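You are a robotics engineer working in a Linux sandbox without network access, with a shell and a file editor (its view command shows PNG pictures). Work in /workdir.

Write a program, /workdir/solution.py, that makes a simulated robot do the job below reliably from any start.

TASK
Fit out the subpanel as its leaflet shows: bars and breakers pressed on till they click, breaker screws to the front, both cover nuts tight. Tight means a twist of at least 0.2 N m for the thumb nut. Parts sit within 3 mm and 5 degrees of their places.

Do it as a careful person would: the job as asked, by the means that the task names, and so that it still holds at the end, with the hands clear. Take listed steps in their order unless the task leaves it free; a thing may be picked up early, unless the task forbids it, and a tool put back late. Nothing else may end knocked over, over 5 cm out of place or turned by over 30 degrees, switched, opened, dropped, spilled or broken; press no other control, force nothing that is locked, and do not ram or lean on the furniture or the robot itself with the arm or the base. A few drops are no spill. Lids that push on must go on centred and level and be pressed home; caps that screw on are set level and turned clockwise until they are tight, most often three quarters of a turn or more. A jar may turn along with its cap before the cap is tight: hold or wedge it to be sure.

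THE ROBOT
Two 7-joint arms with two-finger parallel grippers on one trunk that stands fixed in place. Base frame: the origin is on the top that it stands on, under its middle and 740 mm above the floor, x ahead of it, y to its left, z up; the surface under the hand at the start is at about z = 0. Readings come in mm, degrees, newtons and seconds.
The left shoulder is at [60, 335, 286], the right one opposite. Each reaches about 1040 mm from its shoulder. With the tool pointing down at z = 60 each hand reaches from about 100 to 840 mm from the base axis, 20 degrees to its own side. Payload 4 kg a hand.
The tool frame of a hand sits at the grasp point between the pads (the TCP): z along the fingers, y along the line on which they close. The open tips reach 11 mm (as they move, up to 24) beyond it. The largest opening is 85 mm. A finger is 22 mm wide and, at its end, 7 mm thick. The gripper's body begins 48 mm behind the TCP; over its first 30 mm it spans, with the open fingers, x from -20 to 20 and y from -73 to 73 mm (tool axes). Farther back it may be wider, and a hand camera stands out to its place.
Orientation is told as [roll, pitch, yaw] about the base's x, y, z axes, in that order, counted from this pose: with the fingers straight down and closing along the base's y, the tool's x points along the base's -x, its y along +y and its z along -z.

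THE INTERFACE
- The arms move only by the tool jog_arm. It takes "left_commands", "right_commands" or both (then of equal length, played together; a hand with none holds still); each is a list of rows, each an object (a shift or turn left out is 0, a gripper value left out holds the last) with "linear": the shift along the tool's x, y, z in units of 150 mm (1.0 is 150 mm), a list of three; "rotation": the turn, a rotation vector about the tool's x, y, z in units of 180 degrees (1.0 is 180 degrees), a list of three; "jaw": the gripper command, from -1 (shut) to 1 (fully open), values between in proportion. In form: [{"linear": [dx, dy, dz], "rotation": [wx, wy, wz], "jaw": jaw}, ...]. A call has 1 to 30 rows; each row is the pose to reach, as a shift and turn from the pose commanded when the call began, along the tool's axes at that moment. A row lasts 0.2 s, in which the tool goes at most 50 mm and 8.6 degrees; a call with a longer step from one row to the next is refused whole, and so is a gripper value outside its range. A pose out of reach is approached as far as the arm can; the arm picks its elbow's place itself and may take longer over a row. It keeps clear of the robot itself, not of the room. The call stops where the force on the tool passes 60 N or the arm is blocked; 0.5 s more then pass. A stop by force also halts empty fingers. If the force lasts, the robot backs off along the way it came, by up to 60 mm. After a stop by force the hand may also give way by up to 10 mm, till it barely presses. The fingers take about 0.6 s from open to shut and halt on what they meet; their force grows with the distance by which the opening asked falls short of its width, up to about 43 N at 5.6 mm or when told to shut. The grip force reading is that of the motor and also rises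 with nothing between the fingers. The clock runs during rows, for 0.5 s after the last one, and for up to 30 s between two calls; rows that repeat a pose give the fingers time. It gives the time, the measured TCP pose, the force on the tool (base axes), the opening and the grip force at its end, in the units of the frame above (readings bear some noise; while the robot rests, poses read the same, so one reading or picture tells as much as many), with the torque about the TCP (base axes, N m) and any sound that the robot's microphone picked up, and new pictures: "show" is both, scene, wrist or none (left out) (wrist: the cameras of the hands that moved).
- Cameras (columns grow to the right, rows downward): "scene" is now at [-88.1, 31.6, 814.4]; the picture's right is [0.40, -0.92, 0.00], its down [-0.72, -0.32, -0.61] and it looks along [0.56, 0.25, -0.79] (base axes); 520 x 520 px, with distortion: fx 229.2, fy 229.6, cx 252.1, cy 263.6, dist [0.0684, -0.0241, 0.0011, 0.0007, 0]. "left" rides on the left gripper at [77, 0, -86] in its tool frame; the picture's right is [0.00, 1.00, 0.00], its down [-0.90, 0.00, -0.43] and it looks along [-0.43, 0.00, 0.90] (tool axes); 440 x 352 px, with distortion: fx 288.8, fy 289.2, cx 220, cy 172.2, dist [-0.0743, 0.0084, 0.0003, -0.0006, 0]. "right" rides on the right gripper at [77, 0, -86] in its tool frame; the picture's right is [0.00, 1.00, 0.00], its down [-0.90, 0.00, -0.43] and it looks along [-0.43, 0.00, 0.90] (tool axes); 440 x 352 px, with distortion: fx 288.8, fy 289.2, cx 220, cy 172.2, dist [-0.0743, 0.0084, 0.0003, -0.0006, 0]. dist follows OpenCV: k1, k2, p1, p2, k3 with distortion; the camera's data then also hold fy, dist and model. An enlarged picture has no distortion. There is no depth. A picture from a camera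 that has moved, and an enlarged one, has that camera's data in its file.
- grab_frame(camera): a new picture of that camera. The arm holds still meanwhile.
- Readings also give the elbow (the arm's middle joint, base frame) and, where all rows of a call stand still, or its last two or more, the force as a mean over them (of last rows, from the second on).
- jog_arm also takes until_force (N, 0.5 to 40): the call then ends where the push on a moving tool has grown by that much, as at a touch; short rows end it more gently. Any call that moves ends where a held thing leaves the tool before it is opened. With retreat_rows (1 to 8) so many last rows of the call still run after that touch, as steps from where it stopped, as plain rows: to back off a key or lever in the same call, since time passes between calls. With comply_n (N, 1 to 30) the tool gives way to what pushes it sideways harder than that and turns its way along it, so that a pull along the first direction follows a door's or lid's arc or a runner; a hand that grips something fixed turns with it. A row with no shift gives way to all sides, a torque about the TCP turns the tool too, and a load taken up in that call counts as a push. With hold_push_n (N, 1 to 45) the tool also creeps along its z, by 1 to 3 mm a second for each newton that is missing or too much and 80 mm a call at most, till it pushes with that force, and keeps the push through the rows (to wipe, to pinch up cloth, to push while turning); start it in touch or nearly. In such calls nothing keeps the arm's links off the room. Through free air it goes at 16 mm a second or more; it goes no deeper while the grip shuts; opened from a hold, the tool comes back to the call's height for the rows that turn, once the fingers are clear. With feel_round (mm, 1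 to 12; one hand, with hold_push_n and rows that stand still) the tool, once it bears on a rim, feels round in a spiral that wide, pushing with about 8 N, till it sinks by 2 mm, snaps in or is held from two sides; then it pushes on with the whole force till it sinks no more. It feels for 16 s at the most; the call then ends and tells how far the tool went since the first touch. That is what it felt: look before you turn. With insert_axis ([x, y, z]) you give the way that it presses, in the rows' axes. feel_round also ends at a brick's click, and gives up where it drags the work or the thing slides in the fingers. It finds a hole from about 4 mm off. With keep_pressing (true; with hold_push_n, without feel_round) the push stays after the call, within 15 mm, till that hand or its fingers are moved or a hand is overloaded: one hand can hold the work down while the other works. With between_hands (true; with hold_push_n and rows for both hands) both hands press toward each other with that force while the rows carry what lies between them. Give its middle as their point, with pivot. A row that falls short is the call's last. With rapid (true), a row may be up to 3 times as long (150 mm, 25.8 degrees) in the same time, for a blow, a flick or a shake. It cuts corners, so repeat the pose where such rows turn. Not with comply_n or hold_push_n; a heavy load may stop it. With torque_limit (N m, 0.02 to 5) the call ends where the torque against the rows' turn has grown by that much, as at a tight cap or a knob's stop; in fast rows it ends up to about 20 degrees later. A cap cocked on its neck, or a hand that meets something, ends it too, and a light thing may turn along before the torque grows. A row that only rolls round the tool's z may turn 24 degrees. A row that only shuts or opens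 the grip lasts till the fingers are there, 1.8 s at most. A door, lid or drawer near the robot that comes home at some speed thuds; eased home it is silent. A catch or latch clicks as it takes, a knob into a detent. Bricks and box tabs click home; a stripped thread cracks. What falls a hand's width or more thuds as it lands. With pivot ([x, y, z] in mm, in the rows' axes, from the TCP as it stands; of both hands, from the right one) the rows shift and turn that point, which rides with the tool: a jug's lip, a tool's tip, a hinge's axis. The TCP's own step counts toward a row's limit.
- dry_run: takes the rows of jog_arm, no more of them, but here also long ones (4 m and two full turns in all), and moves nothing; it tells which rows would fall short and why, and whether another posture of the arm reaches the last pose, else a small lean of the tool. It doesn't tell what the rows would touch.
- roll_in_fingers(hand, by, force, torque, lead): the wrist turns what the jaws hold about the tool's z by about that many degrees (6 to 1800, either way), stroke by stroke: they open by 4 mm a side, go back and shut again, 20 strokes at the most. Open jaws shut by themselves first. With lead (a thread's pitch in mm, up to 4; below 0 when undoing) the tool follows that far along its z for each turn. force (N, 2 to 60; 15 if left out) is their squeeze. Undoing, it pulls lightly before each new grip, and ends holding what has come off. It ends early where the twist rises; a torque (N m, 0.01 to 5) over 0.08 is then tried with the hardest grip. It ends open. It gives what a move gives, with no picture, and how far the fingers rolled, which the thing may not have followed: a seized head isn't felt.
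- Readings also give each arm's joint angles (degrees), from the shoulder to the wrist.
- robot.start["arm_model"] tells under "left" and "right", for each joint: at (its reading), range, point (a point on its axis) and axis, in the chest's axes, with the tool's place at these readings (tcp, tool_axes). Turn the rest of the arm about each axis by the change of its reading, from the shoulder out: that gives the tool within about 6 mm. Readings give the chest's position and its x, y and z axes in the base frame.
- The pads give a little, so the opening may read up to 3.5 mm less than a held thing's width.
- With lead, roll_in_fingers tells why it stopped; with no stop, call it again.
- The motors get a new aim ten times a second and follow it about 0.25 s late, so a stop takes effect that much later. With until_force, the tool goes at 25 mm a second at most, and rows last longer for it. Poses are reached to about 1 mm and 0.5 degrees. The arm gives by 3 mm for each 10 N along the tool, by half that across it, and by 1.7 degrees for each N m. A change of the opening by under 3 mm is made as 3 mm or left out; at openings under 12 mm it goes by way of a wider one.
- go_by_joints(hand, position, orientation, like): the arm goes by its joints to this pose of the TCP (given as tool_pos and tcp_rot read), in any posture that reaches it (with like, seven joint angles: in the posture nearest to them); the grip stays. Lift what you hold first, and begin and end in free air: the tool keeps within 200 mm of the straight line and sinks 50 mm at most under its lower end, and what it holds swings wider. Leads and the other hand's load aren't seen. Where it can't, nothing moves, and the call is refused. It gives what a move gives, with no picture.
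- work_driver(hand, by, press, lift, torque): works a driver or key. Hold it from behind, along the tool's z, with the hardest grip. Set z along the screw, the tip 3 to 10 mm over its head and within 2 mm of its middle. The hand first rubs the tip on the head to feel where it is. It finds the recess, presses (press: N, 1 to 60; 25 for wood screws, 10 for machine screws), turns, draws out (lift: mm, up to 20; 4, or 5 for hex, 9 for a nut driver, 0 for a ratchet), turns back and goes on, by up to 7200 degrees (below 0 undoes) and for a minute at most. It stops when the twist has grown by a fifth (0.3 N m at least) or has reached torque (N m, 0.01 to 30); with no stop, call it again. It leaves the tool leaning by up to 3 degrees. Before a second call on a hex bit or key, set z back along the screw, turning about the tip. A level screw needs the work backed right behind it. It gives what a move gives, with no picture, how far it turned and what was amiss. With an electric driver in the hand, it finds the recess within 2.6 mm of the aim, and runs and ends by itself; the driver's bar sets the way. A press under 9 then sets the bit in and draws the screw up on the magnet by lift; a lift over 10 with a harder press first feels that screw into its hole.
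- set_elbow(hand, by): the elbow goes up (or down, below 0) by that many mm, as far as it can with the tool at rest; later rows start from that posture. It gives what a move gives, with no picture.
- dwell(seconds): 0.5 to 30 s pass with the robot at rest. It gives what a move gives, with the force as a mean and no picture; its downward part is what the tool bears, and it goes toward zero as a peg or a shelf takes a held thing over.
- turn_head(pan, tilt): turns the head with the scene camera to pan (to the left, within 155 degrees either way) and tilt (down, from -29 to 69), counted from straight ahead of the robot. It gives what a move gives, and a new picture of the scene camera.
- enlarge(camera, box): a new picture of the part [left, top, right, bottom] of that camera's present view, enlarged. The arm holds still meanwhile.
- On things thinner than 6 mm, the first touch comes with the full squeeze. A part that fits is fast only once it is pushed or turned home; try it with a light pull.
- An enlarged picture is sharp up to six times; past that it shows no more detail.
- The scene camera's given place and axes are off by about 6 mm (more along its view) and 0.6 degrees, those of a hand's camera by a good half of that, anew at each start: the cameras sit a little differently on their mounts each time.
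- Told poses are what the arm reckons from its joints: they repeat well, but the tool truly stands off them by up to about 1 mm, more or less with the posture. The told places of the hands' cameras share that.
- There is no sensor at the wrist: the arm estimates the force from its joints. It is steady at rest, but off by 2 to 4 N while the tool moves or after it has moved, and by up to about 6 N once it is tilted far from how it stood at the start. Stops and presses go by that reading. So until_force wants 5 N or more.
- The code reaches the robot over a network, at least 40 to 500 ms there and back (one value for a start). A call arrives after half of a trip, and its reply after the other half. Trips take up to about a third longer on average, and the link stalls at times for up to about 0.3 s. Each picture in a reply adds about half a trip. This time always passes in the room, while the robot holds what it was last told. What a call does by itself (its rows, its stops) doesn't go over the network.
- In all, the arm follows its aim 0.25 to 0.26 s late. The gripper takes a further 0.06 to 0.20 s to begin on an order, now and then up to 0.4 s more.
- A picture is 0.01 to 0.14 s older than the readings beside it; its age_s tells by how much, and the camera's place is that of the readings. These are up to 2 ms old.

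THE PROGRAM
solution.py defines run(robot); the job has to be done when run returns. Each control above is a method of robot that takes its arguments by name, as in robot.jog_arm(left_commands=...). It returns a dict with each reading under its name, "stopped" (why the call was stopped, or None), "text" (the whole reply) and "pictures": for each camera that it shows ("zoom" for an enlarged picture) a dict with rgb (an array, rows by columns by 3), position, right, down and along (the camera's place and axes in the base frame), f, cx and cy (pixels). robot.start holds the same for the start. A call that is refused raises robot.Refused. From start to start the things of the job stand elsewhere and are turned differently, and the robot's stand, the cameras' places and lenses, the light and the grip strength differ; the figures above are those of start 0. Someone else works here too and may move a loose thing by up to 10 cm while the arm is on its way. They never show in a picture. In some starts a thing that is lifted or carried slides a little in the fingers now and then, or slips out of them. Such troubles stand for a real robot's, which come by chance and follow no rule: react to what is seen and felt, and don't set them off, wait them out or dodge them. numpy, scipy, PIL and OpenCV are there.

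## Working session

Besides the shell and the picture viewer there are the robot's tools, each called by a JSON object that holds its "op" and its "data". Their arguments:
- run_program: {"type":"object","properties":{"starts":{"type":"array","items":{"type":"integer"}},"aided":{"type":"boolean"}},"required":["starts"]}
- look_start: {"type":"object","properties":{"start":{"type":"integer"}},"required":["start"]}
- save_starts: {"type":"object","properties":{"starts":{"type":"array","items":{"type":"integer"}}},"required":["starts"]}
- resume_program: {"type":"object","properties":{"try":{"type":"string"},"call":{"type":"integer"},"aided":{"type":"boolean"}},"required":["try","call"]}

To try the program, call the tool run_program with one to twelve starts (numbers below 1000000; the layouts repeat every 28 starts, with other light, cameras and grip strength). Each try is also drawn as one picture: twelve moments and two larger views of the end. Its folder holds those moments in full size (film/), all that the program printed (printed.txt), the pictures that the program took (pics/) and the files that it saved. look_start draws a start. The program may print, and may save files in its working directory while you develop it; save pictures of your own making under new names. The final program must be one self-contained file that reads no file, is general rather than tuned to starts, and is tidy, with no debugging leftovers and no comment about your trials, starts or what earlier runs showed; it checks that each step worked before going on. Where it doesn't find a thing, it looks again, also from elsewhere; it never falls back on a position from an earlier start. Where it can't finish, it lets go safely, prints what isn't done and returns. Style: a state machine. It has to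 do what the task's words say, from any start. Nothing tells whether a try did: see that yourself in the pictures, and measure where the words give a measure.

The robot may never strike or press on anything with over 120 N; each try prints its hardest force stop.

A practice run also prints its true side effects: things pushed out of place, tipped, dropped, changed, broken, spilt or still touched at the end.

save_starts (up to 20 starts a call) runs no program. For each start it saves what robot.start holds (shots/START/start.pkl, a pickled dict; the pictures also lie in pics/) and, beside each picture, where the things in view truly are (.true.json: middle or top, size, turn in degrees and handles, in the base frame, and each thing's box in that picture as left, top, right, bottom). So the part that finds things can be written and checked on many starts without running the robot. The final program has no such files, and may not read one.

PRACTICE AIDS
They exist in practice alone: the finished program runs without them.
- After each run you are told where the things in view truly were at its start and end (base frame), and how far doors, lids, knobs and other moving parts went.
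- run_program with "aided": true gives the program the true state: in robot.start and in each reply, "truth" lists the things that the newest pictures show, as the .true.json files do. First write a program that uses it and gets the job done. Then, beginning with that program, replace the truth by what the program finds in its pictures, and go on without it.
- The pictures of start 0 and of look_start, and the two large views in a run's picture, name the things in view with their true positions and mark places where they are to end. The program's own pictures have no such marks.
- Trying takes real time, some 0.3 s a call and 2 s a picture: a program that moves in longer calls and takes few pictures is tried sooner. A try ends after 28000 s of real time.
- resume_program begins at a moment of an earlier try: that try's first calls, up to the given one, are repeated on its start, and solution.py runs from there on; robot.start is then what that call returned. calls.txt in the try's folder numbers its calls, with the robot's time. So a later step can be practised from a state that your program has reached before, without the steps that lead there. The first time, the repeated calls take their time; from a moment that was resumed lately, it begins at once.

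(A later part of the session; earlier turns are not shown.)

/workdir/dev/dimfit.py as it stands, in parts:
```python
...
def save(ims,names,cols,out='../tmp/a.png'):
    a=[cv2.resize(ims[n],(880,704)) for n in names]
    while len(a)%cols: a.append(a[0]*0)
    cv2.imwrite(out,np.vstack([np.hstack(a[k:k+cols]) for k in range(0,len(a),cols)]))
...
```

```bash
cd /workdir && cat dev/endcheck.py && python dev/endcheck.py tmp/end5.png runs/042_start* && python -c "
from PIL import Image
im=Image.open('tmp/end5.png'); print(im.size)
"
```

```text
import sys,glob,cv2,numpy as np,re
rows=[]
for d in sys.argv[2:]:
    calls=[l.split() for l in open(d+'/calls.txt')]
    pics=sorted(glob.glob(d+'/pics/*_zoom.png'),key=lambda p:int(p.split('/')[-1].split('_')[0]))
    k=-1; after=[]; rolled=False; first=None
    for c in calls:
        if c[3]=='enlarge':
            k+=1
            if rolled: after.append(k); rolled=False
        if c[3]=='roll_in_fingers':
            rolled=True
            if first is None: first=k
    print(d,len(pics),k+1,after,first)
    sel=[first-4,first]+after[-2:]
    ims=[cv2.resize(cv2.imread(pics[i]),(330,264)) for i in sel]
    cv2.putText(ims[0],d.split('/')[-1],(4,18),0,.6,(0,255,255),2)
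    rows.append(np.hstack(ims))
cv2.imwrite(sys.argv[1],np.vstack(rows))
runs/042_start196014 119 119 [113, 118] 112
runs/042_start224016 116 116 [110, 115] 109
runs/042_start252000 122 122 [116, 121] 115
runs/042_start280009 110 110 [104, 109] 103
runs/042_start308025 137 137 [131, 136] 130
runs/042_start336026 117 117 [111, 116] 110
(1320, 1584)
031-033: final build 12/12 by truth (20-26,55,33,38,1001,20462); 27,5,10 not simulable; dev/endcheck.py = nut montage
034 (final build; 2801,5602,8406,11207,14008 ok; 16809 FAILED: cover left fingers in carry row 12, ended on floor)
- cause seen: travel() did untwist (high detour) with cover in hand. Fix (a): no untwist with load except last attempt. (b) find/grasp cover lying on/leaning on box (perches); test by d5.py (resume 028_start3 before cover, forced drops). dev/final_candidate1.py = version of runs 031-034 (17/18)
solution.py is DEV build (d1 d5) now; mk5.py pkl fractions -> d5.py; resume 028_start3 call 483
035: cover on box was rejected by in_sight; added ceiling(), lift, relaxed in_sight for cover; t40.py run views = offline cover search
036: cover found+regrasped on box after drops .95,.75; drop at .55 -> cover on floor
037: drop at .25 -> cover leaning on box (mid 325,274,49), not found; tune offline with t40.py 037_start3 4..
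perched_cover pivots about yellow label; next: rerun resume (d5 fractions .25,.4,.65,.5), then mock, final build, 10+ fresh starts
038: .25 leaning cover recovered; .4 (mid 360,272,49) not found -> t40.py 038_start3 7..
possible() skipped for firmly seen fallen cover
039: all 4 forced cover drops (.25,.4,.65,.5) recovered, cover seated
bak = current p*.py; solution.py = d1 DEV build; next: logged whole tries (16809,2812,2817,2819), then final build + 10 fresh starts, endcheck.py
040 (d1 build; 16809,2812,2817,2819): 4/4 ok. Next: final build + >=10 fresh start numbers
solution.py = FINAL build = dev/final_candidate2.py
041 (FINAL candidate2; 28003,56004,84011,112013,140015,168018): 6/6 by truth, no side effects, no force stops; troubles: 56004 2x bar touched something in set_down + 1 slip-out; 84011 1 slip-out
```

```bash
cd /workdir; python -c "
from PIL import Image
im=Image.open('tmp/end5.png'); im.resize((1100,1320),Image.LANCZOS).save('tmp/end5s.png')
"
```

```text
(no output)
```

View /workdir/tmp/end5s.png

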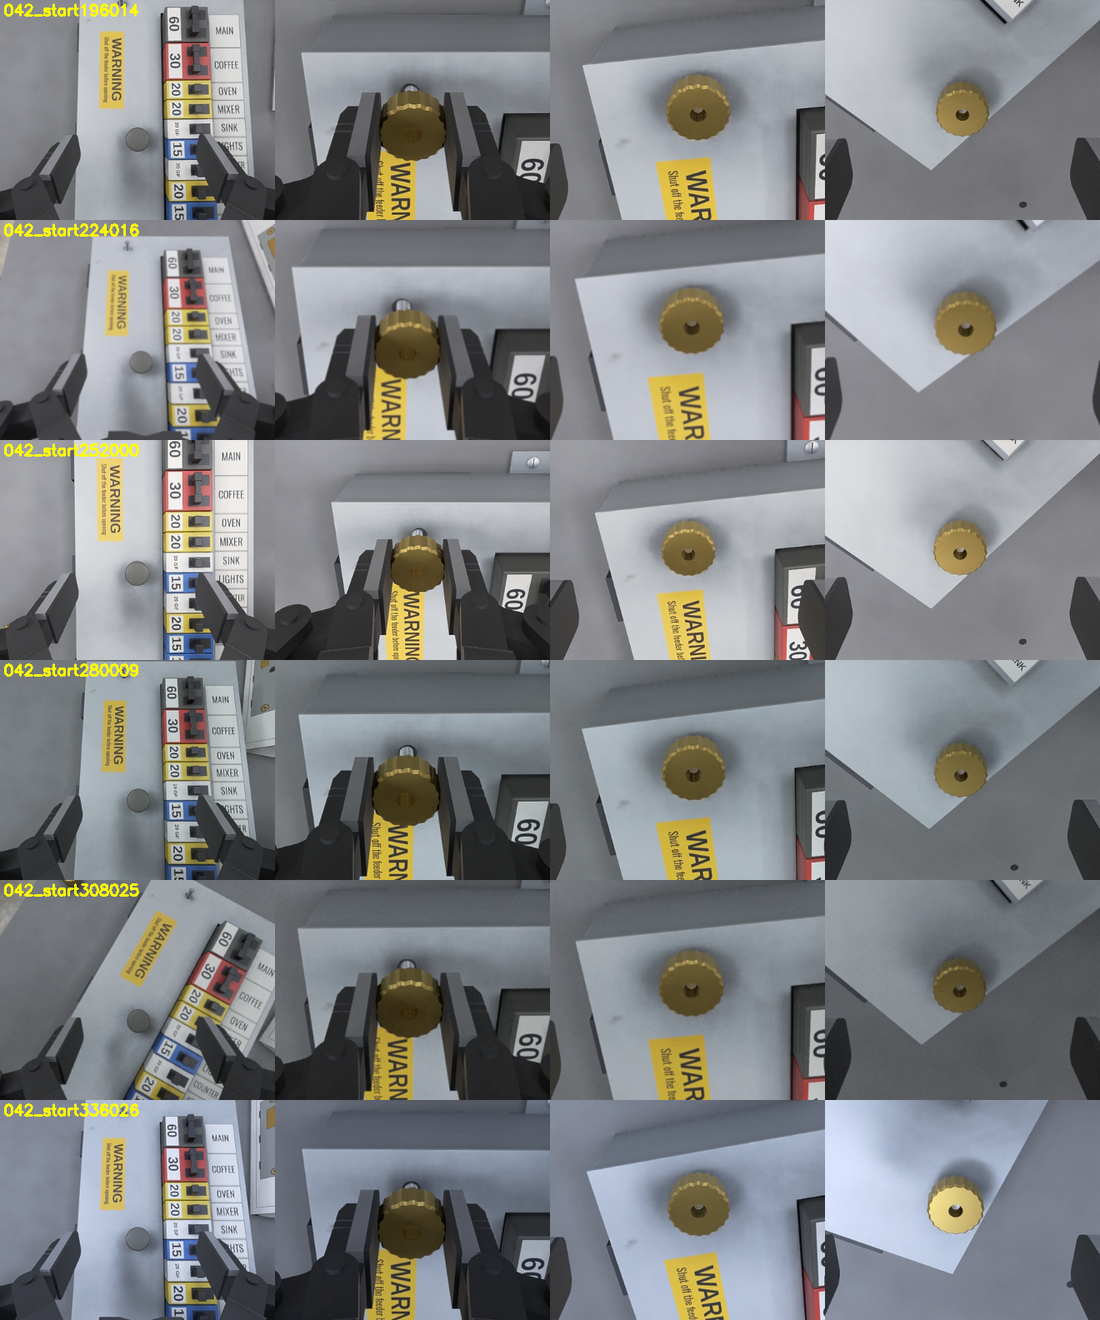

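```bash
cd /workdir && ls runs/042_start308025 runs/042_start308025/film; for d in runs/041_start* runs/042_start*; do echo $d; grep roll_in_fingers $d/calls.txt | cut -c1-200; done; cat runs/042_start308025/printed.txt; grep -n "roll_in_fingers" -B14 -A22 solution.py | sed -n 1,120p
```

```text
runs/042_start308025:
calls.txt
film
film.png
pics
printed.txt
solution.py

runs/042_start308025/film:
00_0s.png
01_38s.png
02_117s.png
03_165s.png
04_229s.png
05_353s.png
06_485s.png
07_742s.png
08_870s.png
09_1018s.png
10_1273s.png
11_1473s.png
runs/041_start112013
541 1005.9 s roll_in_fingers
542 1077.3 s roll_in_fingers
543 1126.2 s roll_in_fingers
569 1225.2 s roll_in_fingers
570 1297.2 s roll_in_fingers
571 1337.3 s roll_in_fingers
runs/041_start140015
537 933.5 s roll_in_fingers
538 1004.9 s roll_in_fingers
539 1058.0 s roll_in_fingers
568 1157.6 s roll_in_fingers
569 1229.4 s roll_in_fingers
570 1310.0 s roll_in_fingers
runs/041_start168018
553 965.7 s roll_in_fingers
554 1037.2 s roll_in_fingers
555 1106.7 s roll_in_fingers
580 1205.6 s roll_in_fingers
581 1277.3 s roll_in_fingers
582 1316.5 s roll_in_fingers
runs/041_start28003
550 906.3 s roll_in_fingers
551 978.0 s roll_in_fingers
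552 1049.6 s roll_in_fingers
553 1091.7 s roll_in_fingers
582 1191.5 s roll_in_fingers
583 1263.1 s roll_in_fingers
584 1333.8 s roll_in_fingers
runs/041_start56004
564 1049.3 s roll_in_fingers
565 1121.0 s roll_in_fingers
566 1169.8 s roll_in_fingers
593 1269.8 s roll_in_fingers
594 1341.2 s roll_in_fingers
595 1403.3 s roll_in_fingers
596 1434.0 s roll_in_fingers
runs/041_start84011
574 1028.5 s roll_in_fingers
575 1100.0 s roll_in_fingers
576 1169.8 s roll_in_fingers
577 1206.1 s roll_in_fingers
603 1305.0 s roll_in_fingers
604 1376.7 s roll_in_fingers
605 1424.8 s roll_in_fingers
runs/042_start196014
561 984.4 s roll_in_fingers
562 1055.9 s roll_in_fingers
563 1104.4 s roll_in_fingers
589 1199.7 s roll_in_fingers
590 1271.7 s roll_in_fingers
591 1310.7 s roll_in_fingers
runs/042_start224016
566 1001.6 s roll_in_fingers
567 1074.3 s roll_in_fingers
568 1123.1 s roll_in_fingers
601 1241.9 s roll_in_fingers
602 1314.0 s roll_in_fingers
603 1352.8 s roll_in_fingers
runs/042_start252000
588 1135.0 s roll_in_fingers
589 1206.8 s roll_in_fingers
590 1255.3 s roll_in_fingers
618 1357.5 s roll_in_fingers
619 1429.4 s roll_in_fingers
620 1468.3 s roll_in_fingers
runs/042_start280009
556 949.6 s roll_in_fingers
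557 1021.7 s roll_in_fingers
558 1070.0 s roll_in_fingers
582 1163.0 s roll_in_fingers
583 1235.4 s roll_in_fingers
584 1273.8 s roll_in_fingers
runs/042_start308025
641 1137.2 s roll_in_fingers
642 1208.8 s roll_in_fingers
643 1257.6 s roll_in_fingers
668 1353.5 s roll_in_fingers
669 1424.3 s roll_in_fingers
670 1463.0 s roll_in_fingers
runs/042_start336026
574 1011.8 s roll_in_fingers
575 1083.6 s roll_in_fingers
576 1136.1 s roll_in_fingers
604 1236.0 s roll_in_fingers
605 1308.0 s roll_in_fingers
606 1361.2 s roll_in_fingers
Trouble in choose: no neutral bar was found that can be grasped
Trouble in grasp: the fingers met something on the way to the cover
The subpanel is fitted out.
1724-        self.rise()
1725-        return self.step_done if FITTING[FAMILY[self.move.part.kind]].clicks else self.verify
1726-
1727-    def tighten(self):
1728-        """Turns the nut down its stud till the twist rises."""
1729-        arm, fitting = self.arm, FITTING['nut']
1730-        centred = pose(self.goal[:3, 3] + (0, 0, fitting.rest + 5 + tip_of(self.move.width)), stance(0))
1731-        if self.held is None:
1732-            self.travel(centred, self.move.width + 12)
1733-        else:
1734-            self.let_go(6)
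1735-        arm.go(centred, step=5, opening=self.move.width + 12, touch=8)
1736-        arm.trim(centred, within=0.5)
1737-        for _ in range(5):
1738:            stopped = arm.call('roll_in_fingers', hand='left', by=1800, force=15, lead=1.0, torque=0.45)
1739-            arm.aim = arm.tool
1740-            if stopped:
1741-                break
1742-        self.tight = 'rose to the torque' in (stopped or '')
1743-        arm.grip(self.move.width + 20)
1744-        self.rise()
1745-        arm.unwind()
1746-        return self.verify
1747-
1748-    def verify(self):
1749-        """Checks in a picture that the part has stayed in its seat."""
1750-        arm, part = self.arm, self.move.part
1751-        self.travel(arm.aim, FULL_OPENING)
1752-        view, others = arm.look(apply(self.goal, part.shape.corners(20))), self.world.things()
1753-        seen = best_of(*(measure(view, part.kind, raised(self.goal, z), others, (1, 1, 5, 2, 2, 2)) for z in (0, 5)))
1754-        miss = (seen.pose - self.goal)[:3, 3]
1755-        seated = seen.score < SEEN or (np.linalg.norm(miss[:2]) < 3.5 and miss[2] < 2.8)
1756-        if seen.score > GONE and seated and (self.tight or part.kind != 'nut'):
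1757-            return self.step_done
1758-        self.attempt += 1
1759-        if seen.score > GONE and part.kind == 'nut' and self.attempt <= ATTEMPTS:
1760-            return self.tighten
```

View /workdir/runs/042_start308025/film.png

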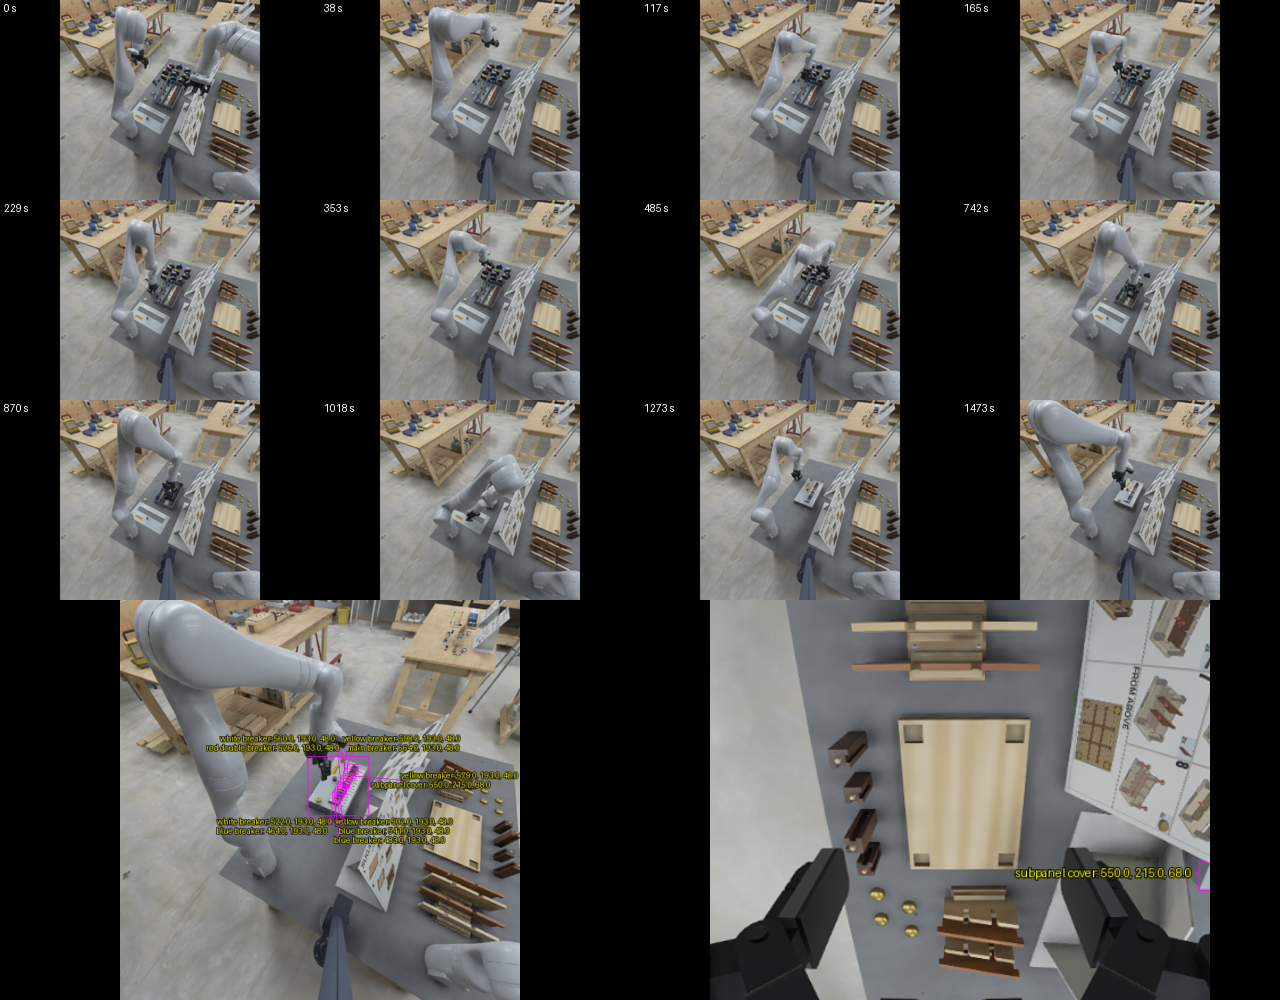

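```bash
cd /workdir && python - <<'E'
import glob,cv2,numpy as np
rows=[]
for d in sorted(glob.glob('runs/042_start*')):
    calls=[l.split() for l in open(d+'/calls.txt')]
    pics=sorted(glob.glob(d+'/pics/*_zoom.png'),key=lambda p:int(p.split('/')[-1].split('_')[0]))
    ims=[cv2.resize(cv2.imread(p),(300,240)) for p in pics[-5:-1]]
    cv2.putText(ims[0],d.split('/')[-1],(4,18),0,.6,(0,255,255),2)
    rows.append(np.hstack(ims))
cv2.imwrite('tmp/blank5.png',np.vstack(rows))
E
grep -nE "open\(|pickle|imwrite|\.load|truth|import |TODO|debug|start ?[0-9]|run ?0[0-9]|trial" solution.py; grep -n "print(" solution.py; python -m pyflakes solution.py 2>/dev/null; python -m py_compile solution.py && echo compiled; cmp solution.py runs/042_start308025/solution.py && echo identical
```

```text
6:from collections import Counter, namedtuple
7:from contextlib import suppress
8:from functools import lru_cache
9:from itertools import chain, compress, islice, product
10:from types import SimpleNamespace
12:import cv2
13:import numpy as np
14:from scipy.optimize import least_squares
15:from scipy.spatial.transform import Rotation
1421:                print(f'Trouble in {state.__name__}: {trouble}')
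1424:        print('Not done: ' + ', '.join(kind for kind, _ in self.steps) if self.steps else 'The subpanel is fitted out.')
compiled
identical
```

View /workdir/tmp/blank5.png

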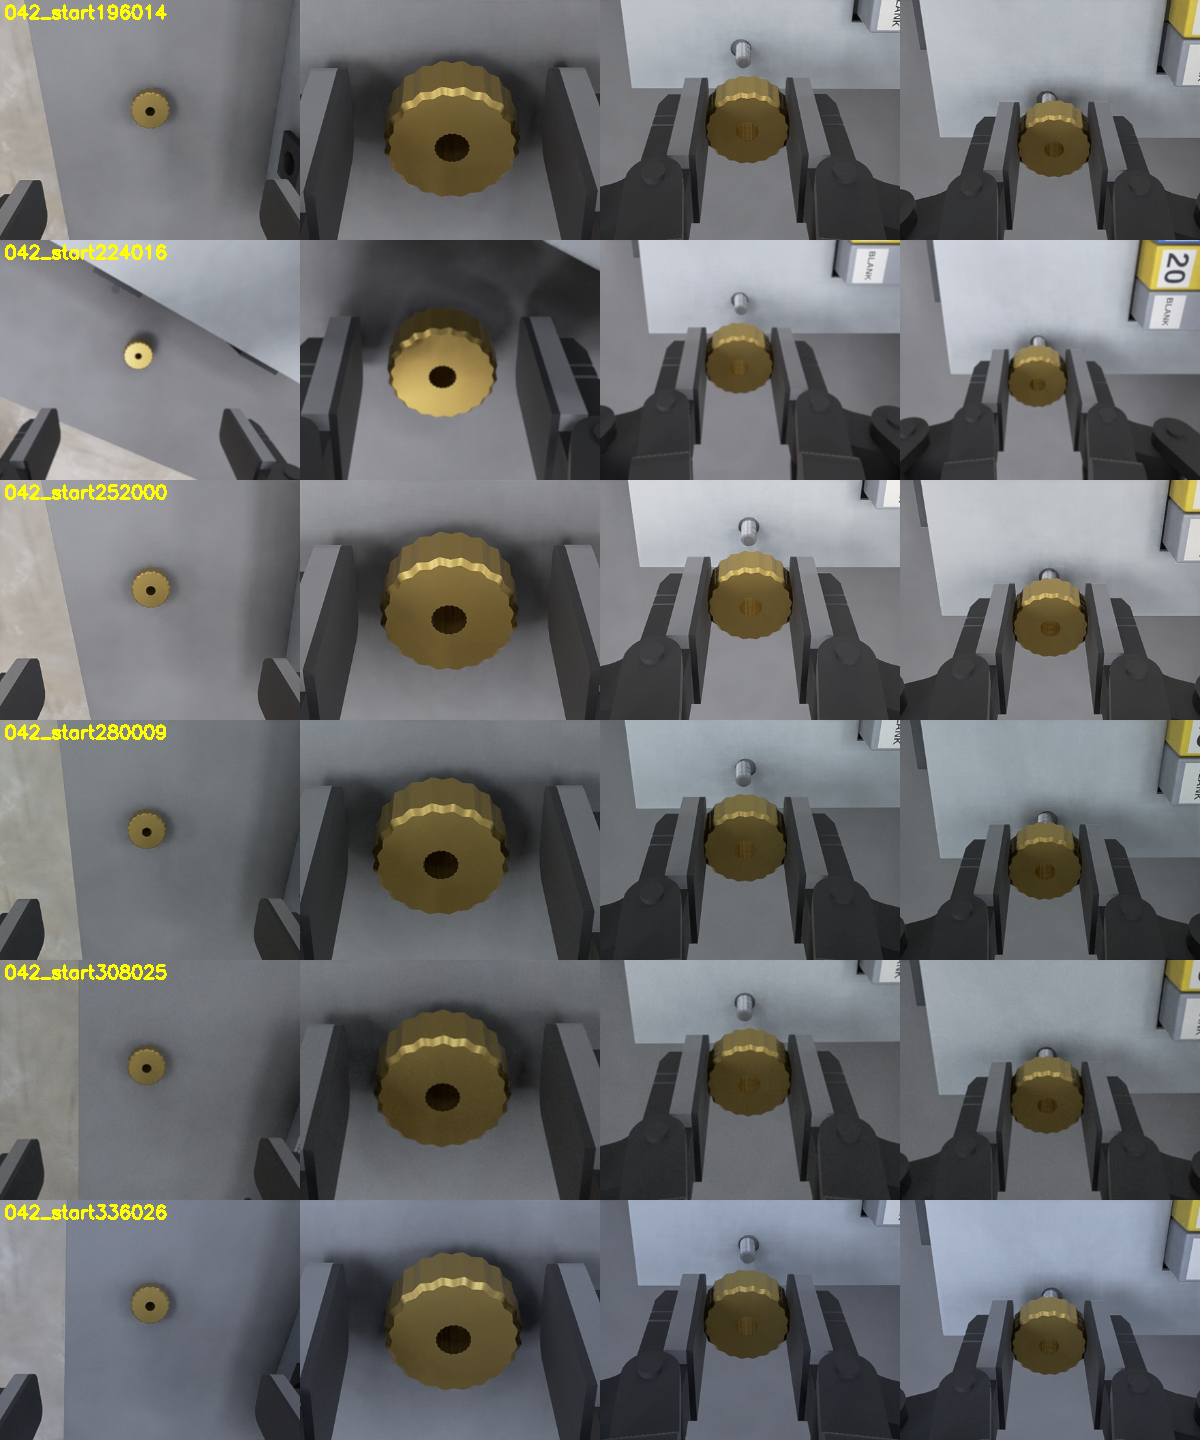

